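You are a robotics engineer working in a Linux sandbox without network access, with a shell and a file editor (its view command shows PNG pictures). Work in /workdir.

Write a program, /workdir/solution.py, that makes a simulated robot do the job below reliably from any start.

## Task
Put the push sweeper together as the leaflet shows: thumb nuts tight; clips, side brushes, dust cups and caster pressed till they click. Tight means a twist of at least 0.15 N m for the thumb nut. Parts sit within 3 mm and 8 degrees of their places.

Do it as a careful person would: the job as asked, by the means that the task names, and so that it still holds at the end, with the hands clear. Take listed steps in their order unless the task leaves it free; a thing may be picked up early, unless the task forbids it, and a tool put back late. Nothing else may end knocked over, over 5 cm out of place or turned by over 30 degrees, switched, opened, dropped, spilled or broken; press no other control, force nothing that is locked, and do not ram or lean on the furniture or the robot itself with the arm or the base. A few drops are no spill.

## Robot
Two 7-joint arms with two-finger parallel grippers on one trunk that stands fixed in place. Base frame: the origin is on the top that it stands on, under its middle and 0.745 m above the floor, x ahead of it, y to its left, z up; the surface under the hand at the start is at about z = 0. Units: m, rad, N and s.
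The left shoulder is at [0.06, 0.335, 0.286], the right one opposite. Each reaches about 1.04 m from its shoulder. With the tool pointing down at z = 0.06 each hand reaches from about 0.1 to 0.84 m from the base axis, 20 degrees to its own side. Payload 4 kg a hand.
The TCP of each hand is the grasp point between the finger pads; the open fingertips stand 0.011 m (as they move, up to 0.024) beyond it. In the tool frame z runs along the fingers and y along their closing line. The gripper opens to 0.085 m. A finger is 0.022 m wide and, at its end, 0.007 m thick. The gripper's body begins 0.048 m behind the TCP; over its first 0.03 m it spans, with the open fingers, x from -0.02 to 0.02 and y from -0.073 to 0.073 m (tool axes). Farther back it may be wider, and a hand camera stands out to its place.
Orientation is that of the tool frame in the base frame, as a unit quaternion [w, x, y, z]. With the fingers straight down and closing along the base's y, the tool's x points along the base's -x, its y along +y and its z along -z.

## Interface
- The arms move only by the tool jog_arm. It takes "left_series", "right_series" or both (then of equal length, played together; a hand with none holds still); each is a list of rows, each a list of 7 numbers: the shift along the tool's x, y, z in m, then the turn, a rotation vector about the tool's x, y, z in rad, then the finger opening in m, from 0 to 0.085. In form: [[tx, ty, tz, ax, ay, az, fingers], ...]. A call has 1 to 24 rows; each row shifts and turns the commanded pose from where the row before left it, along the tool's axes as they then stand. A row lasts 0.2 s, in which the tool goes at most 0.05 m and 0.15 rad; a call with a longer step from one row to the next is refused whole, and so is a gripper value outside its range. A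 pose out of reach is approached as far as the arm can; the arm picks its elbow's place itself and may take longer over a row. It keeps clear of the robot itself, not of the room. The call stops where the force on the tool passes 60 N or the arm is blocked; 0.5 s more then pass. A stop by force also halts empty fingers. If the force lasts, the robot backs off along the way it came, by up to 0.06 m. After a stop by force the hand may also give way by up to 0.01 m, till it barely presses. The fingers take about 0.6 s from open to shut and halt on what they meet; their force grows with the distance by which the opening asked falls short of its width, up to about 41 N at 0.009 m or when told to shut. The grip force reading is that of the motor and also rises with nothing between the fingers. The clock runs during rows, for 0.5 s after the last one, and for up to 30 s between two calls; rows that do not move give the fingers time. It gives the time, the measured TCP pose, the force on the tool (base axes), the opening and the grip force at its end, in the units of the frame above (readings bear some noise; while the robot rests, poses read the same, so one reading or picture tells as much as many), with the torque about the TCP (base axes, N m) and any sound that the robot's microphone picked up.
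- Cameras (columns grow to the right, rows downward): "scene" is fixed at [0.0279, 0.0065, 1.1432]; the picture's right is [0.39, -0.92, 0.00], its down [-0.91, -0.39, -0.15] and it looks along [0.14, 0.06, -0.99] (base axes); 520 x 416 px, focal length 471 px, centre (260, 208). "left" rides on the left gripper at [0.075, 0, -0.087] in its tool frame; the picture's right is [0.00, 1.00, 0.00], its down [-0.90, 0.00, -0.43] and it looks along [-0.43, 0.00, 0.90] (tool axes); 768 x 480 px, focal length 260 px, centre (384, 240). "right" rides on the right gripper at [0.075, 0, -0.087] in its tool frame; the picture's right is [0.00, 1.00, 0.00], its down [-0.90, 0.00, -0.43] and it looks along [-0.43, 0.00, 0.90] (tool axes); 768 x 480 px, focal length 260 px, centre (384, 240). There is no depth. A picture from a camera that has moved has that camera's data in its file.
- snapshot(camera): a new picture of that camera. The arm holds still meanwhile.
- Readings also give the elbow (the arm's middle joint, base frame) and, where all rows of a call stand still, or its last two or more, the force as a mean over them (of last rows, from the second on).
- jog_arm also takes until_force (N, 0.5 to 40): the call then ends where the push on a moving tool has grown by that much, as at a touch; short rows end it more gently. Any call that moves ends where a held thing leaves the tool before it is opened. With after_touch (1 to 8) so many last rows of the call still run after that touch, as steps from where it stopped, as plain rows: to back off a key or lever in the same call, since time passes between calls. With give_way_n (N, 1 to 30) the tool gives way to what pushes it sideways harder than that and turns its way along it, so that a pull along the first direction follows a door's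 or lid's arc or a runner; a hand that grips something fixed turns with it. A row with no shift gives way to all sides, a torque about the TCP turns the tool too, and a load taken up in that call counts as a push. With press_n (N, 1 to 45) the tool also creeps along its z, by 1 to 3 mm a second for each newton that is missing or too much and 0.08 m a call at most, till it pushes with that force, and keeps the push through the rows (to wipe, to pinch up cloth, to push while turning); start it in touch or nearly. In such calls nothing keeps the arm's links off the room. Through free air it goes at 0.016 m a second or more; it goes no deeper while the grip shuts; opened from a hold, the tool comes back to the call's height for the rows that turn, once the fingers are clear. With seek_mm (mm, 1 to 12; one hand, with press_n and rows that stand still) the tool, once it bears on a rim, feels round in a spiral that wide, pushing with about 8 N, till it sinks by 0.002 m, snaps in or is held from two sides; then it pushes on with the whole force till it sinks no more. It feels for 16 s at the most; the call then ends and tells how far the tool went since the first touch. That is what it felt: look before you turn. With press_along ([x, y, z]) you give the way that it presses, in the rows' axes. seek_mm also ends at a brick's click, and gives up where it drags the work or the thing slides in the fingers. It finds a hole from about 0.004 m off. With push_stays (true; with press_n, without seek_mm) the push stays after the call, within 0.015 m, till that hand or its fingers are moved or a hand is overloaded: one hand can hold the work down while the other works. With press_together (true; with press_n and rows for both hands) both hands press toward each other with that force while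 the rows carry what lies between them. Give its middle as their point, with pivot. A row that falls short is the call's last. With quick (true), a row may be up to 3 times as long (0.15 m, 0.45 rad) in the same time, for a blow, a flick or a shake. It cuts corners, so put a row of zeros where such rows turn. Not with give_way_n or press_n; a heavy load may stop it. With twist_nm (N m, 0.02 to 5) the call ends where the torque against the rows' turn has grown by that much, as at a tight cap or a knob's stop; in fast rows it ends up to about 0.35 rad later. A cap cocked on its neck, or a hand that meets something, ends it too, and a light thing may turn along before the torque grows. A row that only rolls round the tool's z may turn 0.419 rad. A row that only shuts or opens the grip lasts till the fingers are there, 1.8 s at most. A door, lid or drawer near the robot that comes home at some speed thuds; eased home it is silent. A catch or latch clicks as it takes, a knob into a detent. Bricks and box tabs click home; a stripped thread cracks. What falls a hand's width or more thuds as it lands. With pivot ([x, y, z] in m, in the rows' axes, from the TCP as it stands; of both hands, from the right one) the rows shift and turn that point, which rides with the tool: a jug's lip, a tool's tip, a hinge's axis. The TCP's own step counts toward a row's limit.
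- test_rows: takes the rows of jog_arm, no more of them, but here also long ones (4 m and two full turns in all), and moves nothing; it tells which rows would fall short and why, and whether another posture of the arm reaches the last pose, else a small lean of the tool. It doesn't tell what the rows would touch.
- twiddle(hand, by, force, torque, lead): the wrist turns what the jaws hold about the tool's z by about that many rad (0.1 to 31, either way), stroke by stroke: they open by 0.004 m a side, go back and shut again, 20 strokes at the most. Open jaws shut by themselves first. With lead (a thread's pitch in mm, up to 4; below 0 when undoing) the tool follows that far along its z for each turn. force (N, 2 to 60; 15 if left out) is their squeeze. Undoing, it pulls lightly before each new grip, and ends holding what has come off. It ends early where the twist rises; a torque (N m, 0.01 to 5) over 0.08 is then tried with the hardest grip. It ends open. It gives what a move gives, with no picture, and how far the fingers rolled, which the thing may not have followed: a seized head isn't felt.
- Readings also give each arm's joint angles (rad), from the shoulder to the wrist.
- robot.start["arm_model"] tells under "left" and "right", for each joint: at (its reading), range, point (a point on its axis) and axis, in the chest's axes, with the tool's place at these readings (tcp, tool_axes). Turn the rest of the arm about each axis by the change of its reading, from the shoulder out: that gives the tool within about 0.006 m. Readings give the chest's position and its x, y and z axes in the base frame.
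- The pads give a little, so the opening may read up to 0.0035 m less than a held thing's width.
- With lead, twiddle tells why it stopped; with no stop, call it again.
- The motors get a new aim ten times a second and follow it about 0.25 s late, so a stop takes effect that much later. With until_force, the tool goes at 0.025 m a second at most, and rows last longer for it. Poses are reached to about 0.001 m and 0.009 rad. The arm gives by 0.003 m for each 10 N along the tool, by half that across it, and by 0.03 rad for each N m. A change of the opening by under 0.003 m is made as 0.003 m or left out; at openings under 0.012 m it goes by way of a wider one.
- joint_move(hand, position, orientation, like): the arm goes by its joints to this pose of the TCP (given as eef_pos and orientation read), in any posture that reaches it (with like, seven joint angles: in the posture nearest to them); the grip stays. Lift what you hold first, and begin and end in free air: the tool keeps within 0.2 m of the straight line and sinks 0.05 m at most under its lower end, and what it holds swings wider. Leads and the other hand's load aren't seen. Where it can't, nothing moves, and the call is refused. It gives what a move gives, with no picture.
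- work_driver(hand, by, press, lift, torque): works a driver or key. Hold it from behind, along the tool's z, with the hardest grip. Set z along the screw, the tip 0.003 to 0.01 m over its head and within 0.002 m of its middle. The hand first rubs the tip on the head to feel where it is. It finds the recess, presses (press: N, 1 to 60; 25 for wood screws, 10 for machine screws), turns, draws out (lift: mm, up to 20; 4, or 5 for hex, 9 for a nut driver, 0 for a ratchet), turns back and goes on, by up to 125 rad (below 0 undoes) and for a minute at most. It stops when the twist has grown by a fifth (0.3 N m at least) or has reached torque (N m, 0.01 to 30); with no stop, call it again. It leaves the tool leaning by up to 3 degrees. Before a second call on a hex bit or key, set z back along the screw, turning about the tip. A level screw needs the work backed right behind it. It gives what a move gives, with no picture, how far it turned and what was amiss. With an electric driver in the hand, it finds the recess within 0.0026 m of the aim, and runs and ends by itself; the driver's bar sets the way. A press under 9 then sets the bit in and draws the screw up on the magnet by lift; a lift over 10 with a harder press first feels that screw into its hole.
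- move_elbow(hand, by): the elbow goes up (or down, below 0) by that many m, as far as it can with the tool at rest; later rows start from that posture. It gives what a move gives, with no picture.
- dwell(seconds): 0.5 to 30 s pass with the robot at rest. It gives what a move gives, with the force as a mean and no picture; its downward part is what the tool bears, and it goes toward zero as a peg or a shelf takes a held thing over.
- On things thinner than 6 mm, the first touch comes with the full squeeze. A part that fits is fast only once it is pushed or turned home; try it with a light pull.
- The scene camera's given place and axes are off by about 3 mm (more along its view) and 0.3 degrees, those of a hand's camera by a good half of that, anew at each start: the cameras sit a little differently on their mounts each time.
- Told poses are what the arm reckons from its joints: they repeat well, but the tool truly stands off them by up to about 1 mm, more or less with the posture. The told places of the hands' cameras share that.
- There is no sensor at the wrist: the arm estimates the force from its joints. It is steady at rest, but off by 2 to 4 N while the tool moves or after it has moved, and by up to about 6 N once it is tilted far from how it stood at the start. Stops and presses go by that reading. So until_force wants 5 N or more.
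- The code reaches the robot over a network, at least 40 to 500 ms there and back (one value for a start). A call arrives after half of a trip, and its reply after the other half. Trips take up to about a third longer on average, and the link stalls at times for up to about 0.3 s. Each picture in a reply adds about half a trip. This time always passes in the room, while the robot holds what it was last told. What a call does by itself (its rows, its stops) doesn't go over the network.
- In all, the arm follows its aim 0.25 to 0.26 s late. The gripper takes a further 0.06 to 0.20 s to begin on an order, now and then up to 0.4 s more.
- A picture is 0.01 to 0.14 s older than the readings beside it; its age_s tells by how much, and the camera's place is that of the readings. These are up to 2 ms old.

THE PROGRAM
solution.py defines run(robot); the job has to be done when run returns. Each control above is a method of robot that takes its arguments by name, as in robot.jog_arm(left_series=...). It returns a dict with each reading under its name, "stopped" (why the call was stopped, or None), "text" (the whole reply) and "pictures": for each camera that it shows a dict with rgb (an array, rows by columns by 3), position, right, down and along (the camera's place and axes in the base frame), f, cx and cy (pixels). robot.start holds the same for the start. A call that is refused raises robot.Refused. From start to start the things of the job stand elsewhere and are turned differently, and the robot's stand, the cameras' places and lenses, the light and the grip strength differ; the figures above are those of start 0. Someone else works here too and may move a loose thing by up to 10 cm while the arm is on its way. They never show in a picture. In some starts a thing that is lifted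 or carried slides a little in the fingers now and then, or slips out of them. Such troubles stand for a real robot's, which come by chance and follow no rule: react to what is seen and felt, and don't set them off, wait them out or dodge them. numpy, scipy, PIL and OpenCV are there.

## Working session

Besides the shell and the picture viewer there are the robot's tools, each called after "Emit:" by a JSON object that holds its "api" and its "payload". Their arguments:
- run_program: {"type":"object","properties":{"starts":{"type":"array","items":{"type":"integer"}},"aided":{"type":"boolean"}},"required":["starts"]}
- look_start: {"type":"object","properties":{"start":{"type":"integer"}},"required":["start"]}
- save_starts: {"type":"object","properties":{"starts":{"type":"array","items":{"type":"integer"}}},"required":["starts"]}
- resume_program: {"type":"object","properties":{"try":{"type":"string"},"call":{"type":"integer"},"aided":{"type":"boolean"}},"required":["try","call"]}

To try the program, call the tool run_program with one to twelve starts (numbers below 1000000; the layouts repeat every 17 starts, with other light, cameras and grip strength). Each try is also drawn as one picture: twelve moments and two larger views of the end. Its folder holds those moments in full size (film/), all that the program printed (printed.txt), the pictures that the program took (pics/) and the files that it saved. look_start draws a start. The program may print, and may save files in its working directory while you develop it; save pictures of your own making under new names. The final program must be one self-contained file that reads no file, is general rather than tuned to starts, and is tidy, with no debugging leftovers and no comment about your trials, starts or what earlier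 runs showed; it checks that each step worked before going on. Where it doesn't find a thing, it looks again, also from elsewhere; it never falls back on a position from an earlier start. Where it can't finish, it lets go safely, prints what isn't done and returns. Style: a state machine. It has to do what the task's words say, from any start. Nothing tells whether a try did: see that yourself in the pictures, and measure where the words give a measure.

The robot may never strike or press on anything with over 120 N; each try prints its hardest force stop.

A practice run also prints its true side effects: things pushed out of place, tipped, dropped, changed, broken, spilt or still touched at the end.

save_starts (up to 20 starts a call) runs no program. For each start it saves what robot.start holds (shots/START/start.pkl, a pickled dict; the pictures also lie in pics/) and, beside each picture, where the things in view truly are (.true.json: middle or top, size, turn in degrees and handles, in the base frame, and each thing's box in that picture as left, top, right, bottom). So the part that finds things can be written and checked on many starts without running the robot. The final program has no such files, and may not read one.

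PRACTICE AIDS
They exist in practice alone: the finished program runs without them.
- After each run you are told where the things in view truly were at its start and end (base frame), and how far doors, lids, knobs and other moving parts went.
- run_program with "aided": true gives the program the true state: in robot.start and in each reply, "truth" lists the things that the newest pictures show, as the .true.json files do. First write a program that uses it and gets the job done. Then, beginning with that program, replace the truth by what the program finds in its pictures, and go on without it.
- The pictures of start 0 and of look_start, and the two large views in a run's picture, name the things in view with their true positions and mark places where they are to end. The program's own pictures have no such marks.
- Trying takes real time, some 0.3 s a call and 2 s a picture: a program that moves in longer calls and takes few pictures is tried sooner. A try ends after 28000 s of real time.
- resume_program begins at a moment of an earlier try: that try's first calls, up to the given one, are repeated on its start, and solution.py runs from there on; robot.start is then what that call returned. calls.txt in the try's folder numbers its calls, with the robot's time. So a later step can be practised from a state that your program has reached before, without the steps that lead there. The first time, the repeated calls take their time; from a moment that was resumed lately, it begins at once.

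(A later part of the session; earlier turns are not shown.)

```bash
cd /workdir && grep -n 'PLAN dust' runs/024_start66/log.txt; awk '/PLAN dust cup/{f=1} f' runs/024_start66/log.txt | cut -c1-170 | grep -v '^\[[0-9]*\] [A-Z_]* [0-9.]*$' | head -90
```

```text
508:[1103] PLAN dust cup right 1.56 [-0.069  0.064  0.004] [ 0.021 -0.669  0.017] w 40.0 lean 10 10
533:[1139] PLAN dust cup left 5.92 staged [ 0.11  -0.081  0.017] w 40.0 lean 20 20
546:[1166] PLAN dust cup left 2.81 [-0.069 -0.064  0.004] [0.181 0.069 0.017] w 40.0 lean 10 10
560:[1192] PLAN dust cup left 4.22 [-0.069 -0.064  0.004] [0.181 0.071 0.017] w 40.0 lean 30 30
[1103] PLAN dust cup right 1.56 [-0.069  0.064  0.004] [ 0.021 -0.669  0.017] w 40.0 lean 10 10
[1108]   missed caster [ 0.031 -0.621  0.011] 0.1
[1108]   notice ['dust cu0.88', 'dust cu0.53^']
[1108]   seen 0.88 True [-0.09  0.07  0.  ] [-0.   0.  -0.1]
[1110]   close 0.91 [-0.15  0.46 -0.25] [0.  0.  0.1]
[1119]   width 40.0 missed [-0.43  0.    0.22] [ 0.2 -0.1 -0.2] [ 0.7  0.7 -0.4]
[1124]   load 0.88 0.87 [-0.3 -0.  -0.1] 0.2 40.0 
[1124]   settled 0.91 [-0.6 -0.   0.3] [-0.   0.6  0.1]
[1124]   seat [-0.5  -0.75 -0.4 ] [ 0.1 -0.5  0.3]
[1126]   load 0.94 0.94 [-0.1  0.   0.1] 0.1 40.0 
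[1126]   settled 0.94 [-0.1  0.   0.1] [0.1 0.  0.1]
[1126]   seat [-0.05 -0.2   0.46] [ 0.1 -0.   0.1]
[1132]   insert 0 gap 1.3 [0.4 0.3] [-0.4  1.6 -1.1]
[1133]   push 18 gap 0.2 [-0.9  0.7 17.4] False
[1134]     heard: snap
[1134]   push 30 gap -1.1 [-1.1  0.5 31.7] True
[1139]   placed dust cup 1 [0.94 0.94] [-0.37 -0.05 -0.43] [-0.1  0.4 -0.1]
[1139] PLAN dust cup left 5.92 staged [ 0.11  -0.081  0.017] w 40.0 lean 20 20
[1142]   notice ['dust cu0.79']
[1142]   seen 0.79 True [ 1.06 -1.63 -0.  ] [0.  0.  0.3]
[1144]   close 0.76 [0.33 0.1  0.08] [0. 0. 0.]
[1153]   width 40.0 missed [ 0.88  0.08 -0.17] [-0.1 -0.1 -0.2] [1.4 0.2 0.5]
[1157]   load 0.85 0.82 [ 1.2 -0.  -0.1] 0.4 40.0 
[1157]   settled 0.88 [ 1.2 -0.  -0. ] [-0.2 -0.2  0.3]
[1157]   notice []
[1166]   notice ['dust cu0.71']
[1166] PLAN dust cup left 2.81 [-0.069 -0.064  0.004] [0.181 0.069 0.017] w 40.0 lean 10 10
[1169]   notice ['dust cu0.80']
[1169]   seen 0.8 True [-0.41 -0.03 -0.  ] [-0.  -0.  -0.4]
[1171]   close 0.86 [ 0.17 -0.39 -0.39] [ 0.  -0.   0.1]
[1180]   width 40.0 missed [ 0.41  0.41 -0.25] [ 0.2  0.1 -0.1] [0.3 0.1 3.6]
[1183]   load 0.79 0.79 [-0.  -0.   0.6] 0.6 40.0 
[1183]   settled 0.79 [-0.  -0.   0.6] [-0.3  0.5 -0.3]
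[1183]   notice []
[1192]   notice ['dust cu0.87']
[1192] PLAN dust cup left 4.22 [-0.069 -0.064  0.004] [0.181 0.071 0.017] w 40.0 lean 30 30
[1195]   notice ['dust cu0.80']
[1195]   seen 0.8 True [-0.   -0.31  0.  ] [0.  0.  0.1]
[1197]   close 0.74 [ 0.05 -0.19 -0.22] [-0.  -0.  -0.1]
[1206]   width 40.0 missed [ 0.21 -0.36  0.76] [-0.1  0.   0.1] [0.8 0.4 3.7]
[1210]   load 0.82 0.82 [-0.2 -0.1  0.7] 0.3 40.0 
[1210]   settled 0.82 [-0.4 -0.1  0.8] [-0.1  0.2 -0.3]
[1210]   seat [ 0.25 -1.57  0.45] [-0.3 -0.  -0.6]
[1212]   load 0.74 0.73 [ 0.3 -0.  -0.1] 0.1 40.0 
[1212]   settled 0.74 [ 0.7  0.  -0.3] [ 0.2 -0.2  0. ]
[1212]   seat [ 0.18  0.52 -0.57] [ 0.1  0.1 -0.1]
[1216]     blocked 2.2 [ 0.  -2.5  3.8] to go 8.6
[1217]   insert 0 gap 8.4 [ 0.5 -0.2] [ 1.6 -0.1  3.9]
[1219]   load 0.71 0.75 [-0.1  0.1  0. ] 1.6 40.0 
[1219]   settled 0.71 [-0.8 -0.1  0.6] [-0.5  0.3  0. ]
[1219]   seat [-0.41 -0.5   1.34] [-0.5 -0.3  0.2]
[1225]     blocked 5.2 [-3.   2.6  8.9] to go 5.3
[1226]   insert 1 gap 5.5 [ 0.1 -0.2] [ 1.6 -0.1  3.3]
[1228]   load 0.69 0.69 [ 0.1 -0.  -0.3] 0.7 40.0 
[1228]   settled 0.69 [ 0.8  0.1 -0.6] [ 0.4  0.5 -0.1]
[1228]   seat [ 0.55  0.34 -1.41] [ 0.3 -0.5 -0.3]
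[1234]     blocked 4.3 [-1.4  0.1  6.9] to go 4.6
[1235]   insert 2 gap 4.8 [ 0.6 -2.2] [ 0.7 -1.9  3.3]
[1237]   load 0.71 0.71 [ 0.1  0.  -0. ] 0.1 40.0 
[1237]   settled 0.71 [ 0.1  0.  -0.1] [ 0.1 -0.   0.1]
[1237]   seat [-0.44  0.16  0.35] [ 0.2 -0.  -0. ]
[1242]     blocked 2.7 [-1.3 -0.3  7.5] to go 6.9
[1243]   insert 3 gap 7.3 [ 0.9 -0.2] [0.4 0.2 4.3]
[1245]   load 0.52 0.65 [-1.1  0.   0.4] 3.6 40.0 
[1245]   settled 0.56 [-1.4  0.   0.9] [0.3 0.8 0.1]
[1245]   seat [ 0.58  0.1  -0.69] [0.  0.  0.1]
[1250]     blocked 2.2 [1.2 0.6 6. ] to go 6.2
[1251]   insert 4 gap 6.5 [ 1.6 -1.4] [1.5 0.3 4.3]
[1253]   load 0.52 0.66 [-0.9  0.   0.4] 3.8 40.0 
[1253]   settled 0.56 [-1.3  0.   0.9] [0.5 0.1 0. ]
[1253]   seat [-0.5   0.16  0.85] [-0.   0.  -0.1]
[1259]     blocked 3.7 [ 0.3 -0.1  5.7] to go 4.6
[1260]   insert 5 gap 4.5 [-0.3 -1.1] [3.1 0.  4.8]
[1261]   push 18 gap 4.2 [ 2.2  5.5 17.6] False
[1262]   push 30 gap 4.3 [-0.8  9.1 29.6] False
[1267]   placed dust cup 1 [0.29 0.57] [-1.09  0.25  5.89] [ 0.6  1.3 -0.6]
[1274]     blocked 4.8 [0.4 1.2 5.9] to go 4.8
[1276]   press 25 [-1.    1.59 -3.96] [-0.4 -0.   0. ] [-0.4  8.  25.1] False
[1277]   press 35 [-2.63  3.76 -3.67] [-1.1 -0.3  0.1] [ 1.3  8.3 34.9] False
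[1278]   press 45 [-3.17  4.75 -3.38] [-1.1 -0.2  0.1] [-0.5 12.9 45.5] False
[1281] !! the dust cup doesn't click
[1284]   shell 0.92 0.48 [-0.41  3.08 -0.11] [-0.  -0.  -0.7]
[1288]   located dust cup 0.57 [ 0.217 -0.318  0.02 ] up [ 0.008 -0.005 -1.   ] 
[1288] !! CHOOSE: no grasp on the dust cup can be reached
[1291]   shell 0.61 0.54 [-0.33  0.31  0.13] [ 0.   0.2 -0. ]
[1295]   shell 0.37 0.4 [ 0.26 -0.3  -0.07] [ 0.1 -0.1 -0. ]
[1295] !! CHOOSE: the shell doesn't show where it should be
[1298]   found shell 0.52 [ 0.46 -0.9  -0.13] [-0.  -0.2  0.1]
[1298] !! SEARCH: there is no room to take a look
[1298] !! SEARCH: there is no room to take a look
```

```bash
cd /workdir && cat src/f_kinds.py; sed -n '/def cup/,/^def /p' src/c_shapes.py
```

```text
# ---------------------------------------------------------------- the kinds of part

def both_sides(x, y, z):
    return [pose(np.array([x, side * y, z]) * MM) for side in (1, -1)]


def in_the_middle(x, z):
    return [pose(np.array([x, 0, z]) * MM)]


def spins_about(axis, degrees):
    return np.array([spun(axis * angle * DEG) for angle in degrees])


ROUND = spins_about(EZ, range(0, 360, 15))
END_FOR_END = spins_about(EZ, (0, 180))
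ONE_WAY = spins_about(EZ, (0,))
ROLLING = np.vstack([spins_about(EY, range(0, 360, 10)) @ spin for spin in END_FOR_END])
UPRIGHT, OVERTURNED, ON_SIDE, ON_END = -EZ, EZ, EX, EY
GEAR_DOWNS = ([EX + 0.55 * EZ], [OVERTURNED])
TILTS = (0, 10, -10, 20, -20, 30, -30, 45, -45)


@dataclass
class Grasps:
    """Frames of the tool in a part's frame, and the part's width between the pads in each."""
    frames: np.ndarray
    widths: np.ndarray

    def __add__(self, other):
        return Grasps(np.vstack([self.frames, other.frames]), np.r_[self.widths, other.widths])

    def __getitem__(self, rows):
        return Grasps(self.frames[rows], self.widths[rows])


def from_above(width, level, tilts=TILTS, spots=(0,), yaws=(90,)):
    """Grasps in which the pads reach down to a level (mm) and close along y, turned by a yaw."""
    frames = []
    for yaw, spot, tilt in itertools.product(yaws, spots, np.multiply(tilts, DEG)):
        aside = np.clip(15 * math.sin(tilt), -10, 10)
        touch = pose(np.array([spot, 0, level + abs(math.sin(tilt)) * (11 - abs(aside))]) * MM, turn(EY * tilt) @ DOWN)
        frames.append(spun(EZ * yaw * DEG) @ touch @ pose((aside * MM, 0, -tip_reach(width * MM))))
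    return Grasps(np.array(frames), np.full(len(frames), width * MM))


def from_all_round(width, axes, points):
    """Grasps that close along one of the axes, with the ends of the pads on one of the points (mm)."""
    frames = [pose(np.multiply(point, MM), aligning(EY, axis)) @ spin
              @ pose((aside * MM, 0, depth * MM - tip_reach(width * MM)))
              for axis, point, spin in itertools.product(axes, points, spins_about(EY, range(0, 360, 15)))
              for aside, depth in itertools.product((-7, -3.5, 0, 3.5, 7), (3.5, 7))]
    return Grasps(np.array(frames), np.full(len(frames), width * MM))


@dataclass(eq=False)
class Kind:
    """How a part looks, how it is held, and where and how it goes into the shell."""
    name: str
    shape: Shape
    places: list                # its frames in the finished shell
    entry: float                # how far above its place it first meets the shell
    tint: tuple                 # log of red and of blue over green
    shade: tuple                # the range of the log of its brightness over the table's
    period: float               # the turn about its z after which it looks the same
    spins: np.ndarray           # the turns of it that make no difference to its place
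    downs: tuple                # the other sides on which it can rest: one trip away from upright, and two
    grasps: Grasps              # to fit it with
    pinches: Grasps             # to take it up with, however it lies
    rights_itself: int = 0      # from how many degrees it falls back upright
    clicks: bool = False
    threaded: bool = False
    meshes: bool = False        # its teeth may come to stand on those of its neighbour
    perch: float = None         # the height of its frame on the stand that it comes on
    stand: Shape = None
    painted: slice = field(default_factory=lambda: slice(None))     # the solids that have its colour
    doubt: float = None         # the score that other things reach as such a part
    rests: list = field(init=False)     # its frames when it lies on the table
    trips: list = field(init=False)     # how many it takes to set it upright from each of them

    def __post_init__(self):
        self.doubt = self.doubt or (0.4 if self.is_grey else 0.3)
        facets = ConvexHull(self.shape.corners).equations
        self.rests, self.trips = [], []
        for trips, downs in enumerate([[UPRIGHT], *self.downs]):
            for down in downs:
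                *normal, offset = facets[np.argmax(facets[:, :3] @ unit(down))]
                self.rests.append(pose((0, 0, -offset), aligning(np.array(normal), -EZ)))
                self.trips.append(trips)

    @property
    def likenesses(self):
        """The turns about its z after which it looks the same."""
        return spins_about(EZ, np.arange(0, 359, self.period / DEG or 1))

    @property
    def headroom(self):
        """How far above its place it may stand, to count as seated or be driven home from there."""
        return self.entry + 2 * MM if self.threaded else 6.5 * MM if self.clicks else 2.7 * MM

    @property
    def is_grey(self):
        return norm(np.array(self.tint)) < 0.2

    @property
    def is_dark(self):
        return self.shade[1] < 0


@dataclass(eq=False)
class Part(Thing):
    kind: Kind
    fitted: bool = False
    score: float = 0.0          # in the view that gave its frame
    seen_from: float = math.inf
    evidence: float = 0.0       # gathered over all the views of it
    eyes: tuple = ()            # the places from which it has been seen
    studied: bool = False       # its frame comes from several views at once
    askew: bool = False         # it lies on other things, not in one of its rests

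    @property
    def is_sure(self):
        return self.studied or self.evidence >= 0.38

    @property
    def trust(self):
        return (self.score - 0.3) / math.sqrt(max(self.seen_from, 0.3))

    @property
    def is_upright(self):
        return (self.frame @ self.kind.spins)[:, 2, 2].max() > 0.99 and not self.askew

    def overlaps(self, other):
        return min(self.distance(other.centre[None])[0], other.distance(self.centre[None])[0]) < 3 * MM or (
            norm(self.centre - other.centre) < 0.015)

    def offset_from(self, frame):
        """The shift of its middle from that in another frame, and the least turn that makes a difference."""
        turns = np.sum((self.frame @ self.kind.spins)[:, :3, :3] * frame[:3, :3], (1, 2))
        return norm(self.centre - apply(frame, self.shape.centre)), math.acos(min((turns.max() - 1) / 2, 1))

    def height_over(self, place):
        """How far it stands above a place, or None if it is aside or aslant."""
        shift, twist = self.centre - apply(place, self.shape.centre), self.offset_from(place)[1]
        axis = 1 if self.kind.spins is ROLLING else 2
        lean = math.acos(min(abs(self.frame[:3, axis] @ place[:3, axis]), 1))
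        return shift[2] if norm(shift[:2]) < 2.7 * MM and lean < 7 * DEG and twist < 12 * DEG else None

    def move_to(self, frame):
        """Takes that one of the frame's likenesses which is nearest to its own."""
        frames = frame @ self.kind.likenesses
        self.frame = frames[np.sum(frames[:, :3, :3] * self.frame[:3, :3], (1, 2)).argmax()]

    @property
    def stand(self):
        """The stand on which it lies, if any."""
        if self.kind.perch and self.is_upright and abs(self.frame[2, 3] - self.kind.perch) < 2.5 * MM:
            return Thing(self.kind.stand, flat_pose(*self.frame[:2, 3], math.atan2(-self.frame[0, 1], self.frame[1, 1])))
        return None


def gear_kind(name, teeth, radius, x, y, tint, shade, shaft=None):
    return Kind(name, gear_shape(teeth, radius, shaft), both_sides(x, y, 11), 16 * MM, tint, shade, math.tau / teeth,
                ROUND, GEAR_DOWNS[:1 if shaft else 2], from_above(14, 10),
                from_all_round(14, [EX], [(0, 0, 16)]) + from_all_round(2 * radius + 6, [EX], [(0, 0, 4)]),
                30, meshes=True)


SMALL_GEAR = gear_kind("small gear", 12, 9.8, 6, 90, (0.01, -0.02), (-0.45, 0.45))
MIDDLE_GEAR = gear_kind("middle gear", 14, 11.8, 28.4, 76, (0.19, -0.7), (-1, 0.3))
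LARGE_GEAR = gear_kind("large gear", 20, 17.7, 61.1, 86.5, (-0.24, 0.43), (-1.2, 0.2), shaft=38)
COMB = Kind(
    "comb", comb_shape(), in_the_middle(15.75, 4.2), 16 * MM, (-0.35, -0.34), (-1.4, 0), 180 * DEG,
    END_FOR_END, ([ON_END], [ON_SIDE]), from_above(10, 6),
    from_all_round(10, [EX], [(0, y, 18) for y in (-34, 0, 34)]) + from_all_round(37, [EZ, -EZ], [(3, 0, 18.5)]))
ROLLER = Kind(
    "roller", roller_shape(), in_the_middle(-19, 31.1), 9 * MM, (0.23, 0.47), (-1, 0.2), 180 * DEG,
    ROLLING, (), from_above(43, -5, TILTS[:7], (-30, 30)),
    from_above(43, -5, TILTS, (-45, -15, 15, 45)), perch=0.033, stand=cradle_shape(85, 63, 75))
WHEEL = Kind(
    "wheel", wheel_shape(), both_sides(-19, 112.25, 31.1), 32 * MM, (0, 0.06), (-2.8, -0.45), 180 * DEG,
    ROLLING, ([EY - 0.4 * EZ],), from_above(14, 9, (0,), yaws=(0,)),
    from_above(14, 9, (0,), yaws=(0,)) + from_all_round(52, [EX], [(0, 0, 0)]),
    perch=0.033, stand=cradle_shape(28, 8.5, 15.5))
CLIP = Kind(
    "clip", clip_shape(), both_sides(-19, 85.5, 29), 8.2 * MM, (0.52, -0.48), (-0.9, 0.4), 180 * DEG,
    END_FOR_END, ([ON_SIDE, ON_END], [OVERTURNED]), from_above(26.6, 5),
    from_all_round(26.6, [EX], [(0, 0, 10), (0, 10, 10), (0, -10, 10)]) + from_all_round(34, [EY], [(0, 0, 13.5)]),
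    20, clicks=True, doubt=0.58)
COVER = Kind(
    "cover", cover_shape(), in_the_middle(61.1, 31.5), 17.5 * MM, (0.01, -0.01), (0.15, 0.9), 180 * DEG,
    END_FOR_END, (), from_above(46, -2) + from_above(46, 1.5, (0, 10, -10)),
    from_above(46, 1.5, TILTS[:7], (-30, 0, 30)), perch=0.01, stand=Shape([box(-32, 32, -70, 70, 0, 3)]), doubt=0.5)
NUT = Kind(
    "thumb nut", nut_shape(), both_sides(61.1, 27, 37.5), 8.2 * MM, (-0.02, 0.1), (-2.8, -0.3), 0,
    ROUND, ([ON_SIDE], [OVERTURNED]), from_above(25.2, 3, (0,)), from_all_round(25.2, [EX], [(0, 0, 11)]), 20,
    threaded=True)
BRUSH = Kind(
    "side brush", brush_shape(), both_sides(61.1, 86.5, 39), 10 * MM, (0.83, -0.02), (-1.3, 0.2), 120 * DEG,
    ROUND, ([OVERTURNED],), from_above(27.8, 3, spots=(-7, 7)),
    from_all_round(27.8, [EX], [(0, 0, 4), (0, 0, 11)]), 90, clicks=True, painted=slice(1))
CASTER = Kind(
    "caster", caster_shape(), in_the_middle(-69, 30), 9 * MM, (0, 0.01), (-0.7, 0.15), 0,
    ROUND, ([ON_SIDE],), from_above(23, 3), from_all_round(23, [EX], [(0, 0, 14)]), 10, clicks=True)
CUP = Kind(
    "dust cup", cup_shape(), both_sides(-69.1, 64.45, 4.2), 16 * MM, (-0.05, 0.06), (-0.7, 0.5), 360 * DEG,
    ONE_WAY, ([ON_END, -ON_END], [OVERTURNED, ON_SIDE, -ON_SIDE]),
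    from_above(40, 28.5, TILTS[:7], (-9, 9), (90, -90)),
    from_all_round(40, [EX, -EX], [(0, 0, 29), (0, 0, 5)]) + from_all_round(34, [EZ, -EZ], [(0, 0, 17)]),
    20, clicks=True)
KINDS = (SMALL_GEAR, MIDDLE_GEAR, LARGE_GEAR, COMB, ROLLER, WHEEL, CLIP, COVER, NUT, BRUSH, CASTER, CUP)
def cup_shape():
    arrow = [(-10.8, -3.65), (-1.3, -3.65), (-1.3, -10.7), (10.7, 0), (-1.3, 10.7), (-1.3, 3.65), (-10.8, 3.65)]
    mouth = mark(rectangle(-40.8, 40.8, 7.5, 31.5), 20, 0)
    return Shape([box(-20, 20, -43.4, 43.4, 0, 34)], 2 * [mark(arrow, 34)] + [mouth], 2)


def cradle_shape(length, inner, outer):
```

```bash
cd /workdir && cat src/c_shapes.py; cat dev/t47.py; cat dev/ov.py; cat dev/t44.py
```

```text
# ---------------------------------------------------------------- the sweeper's parts
# The shell's frame lies on the table under its middle, with x toward the gears.

def shell_shape():
    outer, inner = rounded(95, 137, 30, 3), rounded(92.3, 134.3, 27.3, 3)
    solids = [prism(inner, 0, 4.2), rod(8, 4.2, 30, -69), rod(4, 30, 39, -69)]
    solids += [prism([outer[i - 1], outer[i], inner[i], inner[i - 1]], 0, 20) for i in range(len(outer))]
    for s in (1, -1):
        for x, y in ((6, 90), (28.4, 76), (61.1, 86.5)):
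            solids += [rod(6.2, 4.2, 11, x, s * y), rod(3, 11, 27, x, s * y)]
        solids += [rod(7, 4.2, 31.5, 61.1, s * 27), rod(3, 31.5, 45.7, 61.1, s * 27),
                   box(49.1, 73.1, s * 110.5, s * 115.5, 4.2, 31.5)]
        for y0, y1 in ((65, 104), (120.5, 128)):
            solids.append(box(-22.45, -15.55, s * y0, s * y1, 4.2, 28.1))
            for k in (1, -1):
                cheek = [(9, 4.2), (9, 37.2), (5.75, 37.2), (3.45, 34.1), (3.45, 4.2)]
                solids.append(prism([(k * x - 19, z) for x, z in cheek], s * y0, s * y1, 1))
        solids += [box(-22.45, -15.55, s * y, s * (y + 2), 28.1, 34.2) for y in (75, 94)]
        solids += [box(7.1, 24.4, s * 46.55, s * 50.35, 4.2, 20)]
        solids += [box(x, x + 2.8, s * 39.1, s * 46.55, 4.2, 20) for x in (7.1, 21.6)]
        solids += [box(-84.8, -51.1, s * y, s * (y + 2.8), 4.2, 14) for y in (17.5, 108.6)]
        solids += [box(x, x + 2.15, s * 20, s * 100, 4.2, top) for x, top in ((-48.15, 9), (-91.8, 12))]
    return Shape(solids, [mark(rectangle(29, 45, -30, 30), 4.4)], 2.5)


def gear_shape(teeth, radius, shaft=None):
    tooth = prism([(radius - 0.5, -1), (radius + 3.8, -0.4), (radius + 3.8, 0.4), (radius - 0.5, 1)], 0, 8)
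    solids = [rod(radius, 0, 8), rod(7, 8, 20)] + [tooth.turned(EZ * k * math.tau / teeth) for k in range(teeth)]
    if shaft:
        return Shape(solids + [rod(5, 20, shaft)], [], 1.5)
    return Shape(solids, [mark(circle(3.35), 20), mark(circle(3.35), 0, facing=-1)], 1.5)


def comb_shape():
    teeth = [box(-2, 2, y - 1.4, y + 1.4, 28, 37) for y in range(-42, 43, 6)]
    return Shape([box(-5, 5, -46, 46, 0, 28)] + teeth, [], 2)


def roller_shape():
    return Shape([rod(22.1, -60.6, 60.6, axis=1)] + [rod(2.9, 60.6 * s, 74.5 * s, axis=1) for s in (1, -1)], [], 2)


def wheel_shape():
    solids = [rod(26, -4.8, 4.8, axis=1, sides=32)]
    for s in (1, -1):
        solids += [rod(26, 4.8 * s, 7.05 * s, axis=1, top=24, sides=32), rod(2.7, 7.05 * s, 14.2 * s, axis=1)]
    return Shape(solids, [], 1.5)


def clip_shape():
    legs = [box(x, x + 3.6, -17, 17, 0, 8.4) for x in (-13.3, 9.7)]
    return Shape([box(-13.3, 13.3, -17, 17, 8.4, 16)] + legs, [], 1.5)


def cover_shape():
    holes = [mark(circle(radius, 0, s * y), level, facing=facing) for s in (1, -1)
             for radius, y in ((3.7, 27), (5.9, 86.5)) for level, facing in ((6, 1), (0, -1))]
    return Shape([prism(rounded(23, 117, 8, 4), 0, 6)], 3 * holes, 2)


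def nut_shape():
    return Shape([rod(12.6, 4, 16), rod(8, 0, 4)], [mark(circle(3.4), 16), mark(circle(3.4), 0, facing=-1)], 1.5)


def brush_shape():
    bristles = prism(rectangle(-2.2, 2.2, 5, 7), 12.9, 45.7, 0, rectangle(-6.1, 6.1, 14.4, 16.4))
    return Shape([rod(13.9, 0, 15)] + [bristles.turned(EZ * k * math.tau / 3) for k in range(3)],
                 [mark(circle(5.3), 0, facing=-1)], 1.5, centre=(0, 0, 8))


def caster_shape():
    ball = [(7.3 * math.cos(angle), 18.9 + 7.3 * math.sin(angle)) for angle in (0.207, 0.57, 0.94, 1.3)]
    solids = [rod(radius, low, high, top=top) for (radius, low), (top, high) in zip(ball, ball[1:])]
    return Shape([rod(11.55, 0, 18.5), rod(11.55, 18.5, 20.4, top=9.5)] + solids, 2 * [mark(circle(4.5), 0, facing=-1)], 1.5)


def cup_shape():
    arrow = [(-10.8, -3.65), (-1.3, -3.65), (-1.3, -10.7), (10.7, 0), (-1.3, 10.7), (-1.3, 3.65), (-10.8, 3.65)]
    mouth = mark(rectangle(-40.8, 40.8, 7.5, 31.5), 20, 0)
    return Shape([box(-20, 20, -43.4, 43.4, 0, 34)], 2 * [mark(arrow, 34)] + [mouth], 2)


def cradle_shape(length, inner, outer):
    return Shape([box(-23, 23, -length, length, 0, 6)] + [box(-11, 11, s * inner, s * outer, 6, 38) for s in (1, -1)])


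SHELL = shell_shape()
SHELL_BULK = Shape([prism(rounded(95, 137, 30, 3), 0, 20), box(-90, 85, -128, 128, 20, 58)])

# The leaflet's frame lies on the table under its lower edge, with x pointing away behind it.
LEAFLET_FACE = spun(-60 * DEG * EY)
LEAFLET = Shape([prism([(0, 0), (152, 265), (158, 265), (193, 0)], -213, 213, 1)])
LEAFLET_SHEET = Shape([box(6, 304, -210, 210, -1, 0)], [], 6)
LEAFLET_DRAWINGS = ([(218, y) for y in range(-160, 161, 80)] + [(133, y) for y in (-160, 0, 80, 160)]
                    + [(45, 160), (50, 40), (50, -120)])
from lib import *
# t47.py run gain call... : enlarged crop at a point (or the centre of the fingers)
run=sys.argv[1];r=Rec(run);ims=[]
for tok in sys.argv[2:]:
    n,*pt=tok.split('@')
    i=min(range(len(r.V)),key=lambda i:abs(r.V[i]['n']-int(n)));v=r.view(i)
    if pt: p=np.array([float(x) for x in pt[0].split(',')])
    else: p=v.arm.tool[:3,3]
    c=v.pixels(p[None])[0] if hasattr(v,'pixels') else v.project(p[None])[0]
    x,y=int(c[0]),int(c[1]);h=45
    im=np.pad(v.image,((h,h),(h,h),(0,0)))[y:y+2*h,x:x+2*h]
    im=cv2.resize(np.clip(im**0.55*190,0,255).astype(np.uint8),None,fx=4,fy=4,interpolation=cv2.INTER_CUBIC)
    cv2.putText(im,f'{v.n}',(3,12),0,0.45,(255,0,0),1);ims.append(im)
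save(ims,4)
from lib import *
# ov.py run scale crop(x0,y0,x1,y1) cols [-n] calls...   overlays what the program believed after that look
a=sys.argv[1:];raw='-n' in a;a=[x for x in a if x!='-n'];sc=float(a[1]);x0,y0,x1,y1=map(int,a[2].split(','));ims=[];recs={}
for tok in a[4:]:
    run,n=(tok.split(':') if ':' in tok else (a[0],tok));r=recs.setdefault(run,None) or Rec(run);recs[run]=r
    i=min(range(len(r.V)),key=lambda i:abs(r.V[i]['n']-int(n)));v=r.view(i)
    im=cv2.resize(np.clip(v.image[y0:y1,x0:x1]**0.8*140,0,255).astype(np.uint8),None,fx=sc,fy=sc,interpolation=cv2.INTER_CUBIC)
    if not raw:
        if i+1<len(r.V) and r.V[i+1]['shell'] is not None: r.room.shell=Thing(SHELL,r.V[i+1]['shell'])
        arm=v.arm;L=[]
        if arm.load:
            nx=r.V[i+1]['load'] if i+1<len(r.V) else None
            L=[arm.load.at(arm.tool@(nx[1] if nx else arm.load.frame))];dots(im,v,L[0],sc,(255,0,0),r=10,off=(x0,y0))
        dots(im,v,r.room.shell,sc,(255,255,0),L+r.room.fitted,r=8,off=(x0,y0))
        for p in r.room.loose+r.room.fitted: dots(im,v,p,sc,(255,0,255),L,r=6,off=(x0,y0))
    cv2.putText(im,f'{run[-7:]} {v.n}',(3,12),0,0.45,(255,255,255),1);ims.append(im)
save(ims,int(a[3]))
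import sys,re,glob,collections
T=collections.defaultdict(list)
for d in sorted(sum((glob.glob('/workdir/runs/'+g) for g in sys.argv[1:]),[])):
    k=None;cur=None
    try: L=open(d+'/log.txt').read().split('\n')
    except: continue
    for l in L:
        m=re.search(r'PLAN (.*?) (left|right)',l)
        if m:k=m.group(1)
        m=re.search(r'insert (\d+) gap ([-\d.]+)',l)
        if m:
            if m.group(1)=='0': T[k].append([])
            T[k][-1].append(float(m.group(2)))
for k,v in T.items(): print(k,len(v),'first',sum(len(x)==1 for x in v),'final gaps',min(x[-1] for x in v),max(x[-1] for x in v),[x for x in v if len(x)>1])
```

```bash
cd /workdir && sed -n '/^class Arm/,$p' src/h_motion.py
```

```text
class Arm:
    """One arm with its gripper and camera."""

    def __init__(self, robot, side, room):
        self.robot, self.side, self.room = robot, side, room
        self.chain = Chain(robot.start, side)
        self.reading, self.other = robot.start, None
        self.mount, self.calibrated = np.eye(4), False
        self.camera_offsets = []                        # of the camera's told place from where the tool's puts it
        self.aim, self.grip = self.tool, FULL_OPEN      # what the arm and the fingers were last told
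        self.load = None                                # the part in the fingers, in the tool's frame
        self.parked, self.trail = False, []             # the postures by which it last travelled
        self.chance = np.random.default_rng(0)

    # ---- readings

    @property
    def tool(self):
        w, x, y, z = self.reading[self.side + "_orientation"]
        return pose(self.reading[self.side + "_eef_pos"], Rotation.from_quat([x, y, z, w]).as_matrix())

    @property
    def posture(self):
        return np.array(self.reading[self.side + "_joint angles"], float)

    @property
    def opening(self):
        return float(np.clip(self.reading[self.side + "_width"], 0, FULL_OPEN))

    @property
    def force(self):
        return np.array(self.reading[self.side + "_wrist_force"], float)

    @property
    def twist(self):
        """The torque that holds the tool back from rolling forward."""
        return -float(self.tool[:3, 2] @ self.reading[self.side + "_moment"])

    @property
    def level_axes(self):
        """Along the pads, across them and upward."""
        across = self.tool[:3, 1]
        up = unit(EZ - across * across[2])
        return np.c_[np.cross(across, up), across, up]

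    @property
    def carried(self):
        return self.load.at(self.tool @ self.load.frame)

    def call(self, control, aim=None, **arguments):
        """Works a control; aim is the pose that it leaves the arm with, where that is known."""
        try:
            reply = getattr(self.robot, control)(**arguments)
        except self.robot.Refused as refusal:
            raise Refusal(f"{control} was refused: {refusal}") from refusal
        self.reading = self.other.reading = {**self.reading, **reply}
        self.aim = self.tool if aim is None or reply["stopped"] else aim
        self.room.heard_click |= bool(re.search("heard:.*(snap|click)", reply["text"]))
        if self.load and ("left the tool" in str(reply["stopped"]) or self.opening < 2 * MM):
            load, self.load = self.load, None
            raise Slip(f"the {load.kind.name} has slipped out")
        return reply

    # ---- the body as an obstacle

    def body(self):
        return self.chain.limbs(self.posture) + [Thing(hand_shape(round(self.opening / MM)), self.tool)]

    def blockers(self, posture, tool, opening, with_other=True):
        """What may stand in the way of this hand's camera."""
        own = [Thing(hand_shape(round(opening / MM)), tool), self.chain.limbs(posture)[0], self.chain.column()]
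        return own + [self.other.chain.column()] + self.other.body() * with_other + self.room.fixtures()

    def view_of(self, picture):
        """A view whose place is reckoned as the tool's is, so that the two are off in the same way."""
        self.camera_offsets.append(picture["position"] - apply(self.tool, CAMERA[:3, 3]))
        picture = {**picture, "position": picture["position"] - np.mean(self.camera_offsets, 0)}
        return View(picture, self.mount, self.blockers(self.posture, self.tool, self.opening))

    def look(self):
        return self.view_of(self.call("snapshot", self.aim, camera=self.side)["pictures"][self.side])

    def clearance(self, postures, opening, things, load=None, with_other=True):
        """For each posture: the gap to the walls, to the robot and fixtures, and to the table and these things."""
        centres, radii = self.chain.beads(postures, opening)
        if load is not None:
            tools = self.chain.forward(postures)[1]
            points = apply(load.frame, load.shape.points[::1 + len(load.shape.points) // 60])
            centres = np.concatenate([centres, points @ tools[:, :3, :3].transpose(0, 2, 1) + tools[:, None, :3, 3]], 1)
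            radii = np.r_[radii, np.zeros(len(points))]

        def gap(obstacles, first=0):
            points = centres[:, first:].reshape(-1, 3)
            least = np.min([t.distance(points, 0.09) for t in obstacles] or [np.ones(len(points))], 0)
            return (least.reshape(len(postures), -1) - radii[first:]).min(1)

        upper, hand = slice(0, Chain.UPPER_BEADS), slice(Chain.LIMB_BEADS, None)
        folded = norm(centres[:, upper, None] - centres[:, None, hand]) - radii[upper, None] - radii[hand]
        other = [self.other.chain.column()] + (self.other.bulk() if with_other else [self.other.chain.raised_arm()])
        robot = np.min([folded.min((1, 2)), gap([self.chain.column()], Chain.UPPER_BEADS),
                        gap(other + self.room.fixtures())], 0)
        table = np.minimum((centres[..., 2] - radii).min(1), gap(things, Chain.LIMB_BEADS))
        return (self.room.wall_gap(centres) - radii).min(1), robot, table

    def extents(self, postures):
        return self.room.extents(*self.chain.beads(postures, self.opening))

    def bulk(self):
        return self.chain.limbs(self.posture) + [Thing(HAND_BULK, self.tool)]

    def margin(self, postures, with_other=True, daring=0.0):
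        """By how much each posture is clear enough to pass through."""
        opening = self.opening if self.load else max(self.opening, self.grip)
        walls, robot, table = self.clearance(postures, opening, self.room.clutter(), self.load, with_other)
        return np.min([walls + 2 * daring, robot - 0.015 + daring, table - 0.012 + 0.5 * daring], 0)

    def strain(self, tools, opening, things):
        """How near each pose comes to the joints' limits and to obstacles; infinite where it can't be taken."""
        postures, slack = self.chain.solve(tools)
        cost, reached = np.full(len(tools), math.inf), slack > 0.05
        if reached.any():
            walls, robot, table = self.clearance(postures[reached], opening, things, with_other=False)
            gaps = np.array([(slack[reached] - 0.05) / 0.25, (walls + 0.012) / 0.05, (robot - 0.009) / 0.03, table / 0.004])
            nearness = np.maximum(1 - gaps, 0) ** 2
            cost[reached] = np.where(gaps.min(0) > 0, np.array([0.3, 1, 1, 1]) @ nearness, math.inf)
        return cost + 0.4 * norm((tools[:, :3, 3] - self.chain.shoulder)[:, :2]) ** 2

    # ---- long moves, by the joints

    def postures_about(self, middle, count, radii, heights, tilt):
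        """Postures, and their poses, with the tool more or less downward, drawn from all round a point."""
        draw = self.chance.uniform
        heading, yaw, out = draw(-math.pi, math.pi, count), draw(-math.pi, math.pi, count), draw(*radii, count)
        tools = np.tile(np.eye(4), (count, 1, 1))
        tools[:, :3, :3] = Rotation.from_euler("ZY", np.c_[yaw, draw(-tilt, tilt, count)]).as_matrix() @ DOWN
        tools[:, :3, 3] = np.c_[middle[0] + out * np.cos(heading), middle[1] + out * np.sin(heading), draw(*heights, count)]
        postures, slack = self.chain.solve(tools)
        return postures[slack > 0.1], tools[slack > 0.1]

    def route(self, goal, daring, power):
        """Postures that lead to the goal by straight moves of the joints, or None. A higher power tries shorter moves."""
        ends = np.array([self.posture, goal])
        needed = min(0, self.margin(ends, daring=daring).min() - 0.002)

        def span(a, b):
            return norm((b - a) * (0.5, 0.6, 0.4, 0.5, 0.25, 0.25, 0.12))

        def is_free(a, b):
            return all(self.margin(np.linspace(a, b, 3 + int(span(a, b) / step)), daring=daring).min() >= needed
                       for step in (0.08, 0.012))

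        if is_free(*ends):
            return [goal]
        stops = self.stops_near(ends, 40 * power ** 2)
        stops = stops[self.margin(stops, daring=daring) >= needed]
        stops = np.vstack([ends, stops[np.argsort(span(ends[0], stops) + span(stops, goal))[:150 * power]]])
        lengths, known = (span(stops[:, None], stops) + 0.1) ** power, {}
        while len(known) < 250 * power ** 2:
            before, path = dijkstra(lengths, indices=1, return_predecessors=True)[1], [0]
            if before[0] < 0:
                break
            while path[-1] != 1:
                path.append(before[path[-1]])
            for a, b in zip(path, path[1:]):
                if (a, b) not in known:
                    known[a, b] = known[b, a] = is_free(stops[a], stops[b])
                    lengths[a, b] = lengths[b, a] = 0.5 * lengths[a, b] * known[a, b]
                if not known[a, b]:
                    break
            else:
                kept = [0]
                for k in range(1, len(path) - 1):
                    kept += [path[k]] * (not is_free(stops[kept[-1]], stops[path[k + 1]]))
                return [*stops[kept[1:]], goal]
        return None

    def stops_near(self, ends, count):
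        """Postures by way of which the arm may get from one end to the other."""
        tools = self.chain.forward(ends)[1]
        raised, slack = self.chain.solve(np.array([shifted(tool, EZ * up) for tool in tools for up in (0.02, 0.06, 0.15)]))
        upright = ends * (1, 0.15, 1, 1, 1, 1, 1)
        tucked = np.array([(heading, *TUCKED, roll) for heading, roll in np.linspace(*ends[:, [0, 6]], 6)])
        scattered = np.repeat([*ends, *(ends + tucked[[0, -1]]) / 2], [count, count, count // 4, count // 4], 0)
        stops = np.vstack([upright, upright + upright[:, [2]] * (1, 0, -1, 0, 0, 0, 0), raised[slack > 0], tucked, *self.trail,
                           scattered + self.chance.normal(0, 0.25, scattered.shape) * (1, 1, 0, 1, 1, 1, 1),
                           self.postures_about(self.chain.shoulder, 600, (0.15, 0.6), (0.1, 0.5), 0.4)[0]])
        return stops[((stops > self.chain.limits[:, 0] + 0.05) & (stops < self.chain.limits[:, 1] - 0.05)).all(1)]

    def legs(self, start, end):
        """Splits a move of the joints until the tool keeps near the straight line in each leg."""
        path = self.chain.forward(np.linspace(start, end, 9))[1][:, :3, 3]
        strays = norm(path - np.linspace(path[0], path[-1], 9)).max() > 0.12
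        sinks = path[:, 2].min() < min(path[0, 2], path[-1, 2]) - 0.025
        middle = (start + end) / 2
        return self.legs(start, middle) + self.legs(middle, end) if strays or sinks else [end]

    def swing(self, posture, tool):
        """One leg of a long move; where the robot refuses it, rows follow the same path."""
        x, y, z, w = Rotation.from_matrix(tool[:3, :3]).as_quat().tolist()
        try:
            stopped = self.call("joint_move", tool, hand=self.side, position=tool[:3, 3].tolist(),
                                orientation=[w, x, y, z], like=posture.tolist())["stopped"]
        except Refusal:
            dbg('REFUSED', self.side, self.posture, posture, tool[:3, 3], 'other', self.other.posture, self.clearance(np.linspace(self.posture, posture, 9), self.opening, []))
            if np.abs(posture - self.posture).max() < 0.3:
                return self.slide(tool)
            halfway = (self.posture + posture) / 2
            self.swing(halfway, self.chain.forward(halfway[None])[1][0])
            return self.swing(posture, tool)
        if stopped:
            raise Setback(f"the {self.side} arm was {stopped}")

    def feel_way(self, posture):
        """Where a leg leads into space that may hold a wall, gains that space in steps so short that it is only touched."""
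        room, ends = self.room, self.chain.beads(np.array([self.posture, posture]), self.opening)[0]
        path = np.linspace(self.posture, posture, 2 + int(norm(ends[1] - ends[0]).max() / MM))
        tools, bounds = self.chain.forward(path)[1], np.maximum.accumulate(self.extents(path) - room.WALL_GAP)
        for k in range(len(path)):
            gains = bounds[k] - room.bounds
            if gains.max() < 2.5 * MM:
                continue
            before = self.force
            self.swing(path[k], tools[k])
            lag, push = norm(self.tool[:3, 3] - tools[k, :3, 3]), norm(self.force - before)
            dbg('  felt', k, round(lag / MM, 1), round(push, 1), gains.max().round(4))
            if lag > 1.2 * MM and push > 6 or lag > 3 * MM or push > 10:
                room.walled |= gains > MM
                room.hoped = room.hoped * ~room.walled
                self.swing(path[max(k - 20, 0)], tools[max(k - 20, 0)])
                raise Setback(f"the {self.side} arm has touched a wall")
            room.bounds = np.maximum(room.bounds, bounds[k])

    def travel(self, tool):
        """Goes to a far pose of the tool, round whatever is in the way."""
        goal = self.chain.solve(tool[None])[0][0]
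        if np.abs(goal - self.posture).max() < 0.01:
            return
        route = next(filter(None, (self.route(goal, daring, power) for daring in (0, 0.006, 0.012) for power in (1, 2))), None)
        if route is None:
            raise Setback(f"the {self.side} arm finds no free way")
        self.parked, self.trail = False, [self.posture] + route
        legs = [leg for a, b in zip(self.trail, route) for leg in self.legs(a, b)]
        for leg, frame in zip(legs, [*self.chain.forward(np.array(legs))[1][:-1], tool]):
            self.feel_way(leg)
            self.swing(leg, frame)

    def park(self, tools=()):
        """Folds the arm up high, out of the way of the other one and of these poses of its tool."""
        postures = self.other.chain.solve(np.reshape(tools, (-1, 4, 4)))[0] if len(tools) else self.other.posture[None]
        if len(tools) > 1:
            postures = np.linspace(postures[0], postures[-1], 7)
        centres, radii = self.other.chain.beads(postures, FULL_OPEN)

        def room_left(posture, tool):
            bulk = self.chain.limbs(posture) + [Thing(HAND_BULK, tool)]
            return min((thing.distance(centres.reshape(-1, 3), 0.2).reshape(len(postures), -1) - radii).min()
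                       for thing in bulk)

        if self.parked and room_left(self.posture, self.tool) > 0.05:
            return
        headings = np.sign(self.chain.shoulder[1]) * np.arange(-165, 166, 15) * DEG
        spots = np.array([flat_pose(*self.chain.shoulder[:2], heading) @ pose((0.23, 0, 0.5), turn(EZ * math.pi) @ DOWN)
                          for heading in headings])
        stands = self.chain.solve(spots)[0]
        merits = [10 * min(margin, 0) + min(room_left(posture, tool), 0.12) - 0.01 * abs(heading - 0.3 * headings[-1] / 3)
                  for margin, posture, tool, heading in zip(self.margin(stands), stands, spots, headings)]
        self.travel(spots[np.argmax(merits)])
        self.parked = True

    # ---- short moves, along straight lines

    def jog(self, rows, **options):
        aim = self.aim
        for row in rows:
            aim = aim @ pose(row[:3], turn(row[3:]))
        series = {self.side + "_series": [[*map(float, row), self.grip] for row in rows]}
        self.parked = False
        return self.call("jog_arm", None if "press_n" in options else aim, **series, **options)

    def step(self, target, pace):
        """Tells the tool to go straight to a pose, by so much in each row."""
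        shift, spin = apply(inverse(self.aim), target[:3, 3]), turn_of(inverse(self.aim) @ target)
        count = int(np.clip(math.ceil(max(norm(shift) / pace, norm(spin) / 0.14)), 1, 24))
        stopped = self.jog([np.r_[turn(-spin * k / count) @ shift, spin] / count for k in range(count)])["stopped"]
        if stopped:
            raise Setback(f"the {self.side} arm was {stopped}")

    def slide(self, target, pace=0.012):
        """Goes straight to a pose, through free air."""
        self.step(target, pace)
        if norm(self.tool[:3, 3] - target[:3, 3]) > 2 * MM:         # after a push, the arm's own aim lies elsewhere
            self.aim = self.tool
            self.step(target, pace)
        if norm(self.tool[:3, 3] - target[:3, 3]) > 5 * MM:
            self.aim = self.tool
            raise Setback(f"the {self.side} hand falls short of its aim")

    def sink(self, target, up=EZ):
        """Comes down to a pose in short steps, as far as nothing is in the way; tells whether it got there."""
        unloaded, depth = self.force, (self.aim[:3, 3] - target[:3, 3]) @ up
        for height in np.linspace(depth, 0, max(math.ceil(depth / (3.8 * MM)), 1) + 1)[1:]:
            self.step(shifted(target, up * height), 2 * MM)
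            lag = (self.tool[:3, 3] - self.aim[:3, 3]) @ up
            if lag > 1.3 * MM and (self.force - unloaded) @ up > 3.5 or lag > 3.5 * MM:
                dbg('    blocked', round(lag / MM, 1), self.force - unloaded, 'to go', round(norm(target[:3, 3] - self.tool[:3, 3]) / MM, 1))
                self.step(shifted(self.aim, up * lag), 2 * MM)
                return False
        return True

    def push_down(self, force, rows=np.zeros((10, 6)), **options):
        return self.jog(rows, press_n=force, press_along=(-self.aim[2, :3]).tolist(), **options)

    def roll(self, angle, pace, lead=0.0, **options):
        """Turns the tool about its z by so much in each row, following a thread; tells whether it was stopped."""
        count = math.ceil(abs(angle) / pace)
        return bool(self.jog(np.tile(np.r_[EZ * lead / math.tau, EZ] * angle / count, (count, 1)), **options)["stopped"])

        self.grip = float(np.clip(opening, 0, FULL_OPEN))
        if abs(self.opening - self.grip) > 1.5 * MM:
            self.jog(np.zeros((1, 6)))

    def can_open_wide(self, posture):
        return self.clearance(posture[None], FULL_OPEN, [], with_other=False)[1][0] > 0.014

    def open_wide(self):
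        """Opens an empty hand fully, unless the robot's own body is in the way."""
        if not self.load and self.can_open_wide(self.posture):
            self.set_grip(FULL_OPEN)
```

```bash
cd /workdir/dev && python ov.py 024_start66 2.5 224,60,544,380 3 -n 1210 1212 1219 1253 1267 1284 && python t44.py '02[2-4]_*' | grep -E 'cup|caster|clip|brush' | cut -c1-900
```

```text
clip 44 first 44 final gaps 0.7 2.2 []
side brush 48 first 43 final gaps -0.3 1.6 [[7.7, 1.5], [6.2, 6.8, 7.4, -0.1], [6.9, 6.2, 5.8, 6.4, 0.4], [5.7, 6.3, 0.4], [6.4, 1.0]]
caster 22 first 14 final gaps 0.3 2.8 [[8.3, 1.6], [8.9, 8.1, 1.3], [7.6, 7.5, 8.2, 8.5, 9.2, 1.7], [7.5, 7.7, 1.1], [8.3, 1.8], [7.1, 0.3], [7.8, 8.2, 7.2, 9.3, 8.9, 0.5], [8.3, 8.4, 1.6]]
dust cup 45 first 29 final gaps 0.7 4.8 [[4.5, 1.5], [10.0, 1.4], [5.1, 1.7], [4.3, 1.1], [5.5, 2.5], [9.4, 10.0, 1.5], [4.0, 1.5], [5.7, 5.8, 5.7, 3.4], [9.7, 10.1, 1.5], [8.6, 9.1, 9.8, 1.6], [8.4, 5.5, 4.8, 7.3, 6.5, 4.5], [4.3, 4.5, 9.9, 2.1], [10.0, 1.8], [9.6, 1.7], [9.7, 9.2, 0.7], [7.1, 7.1, 4.3, 9.8, 4.8]]
```

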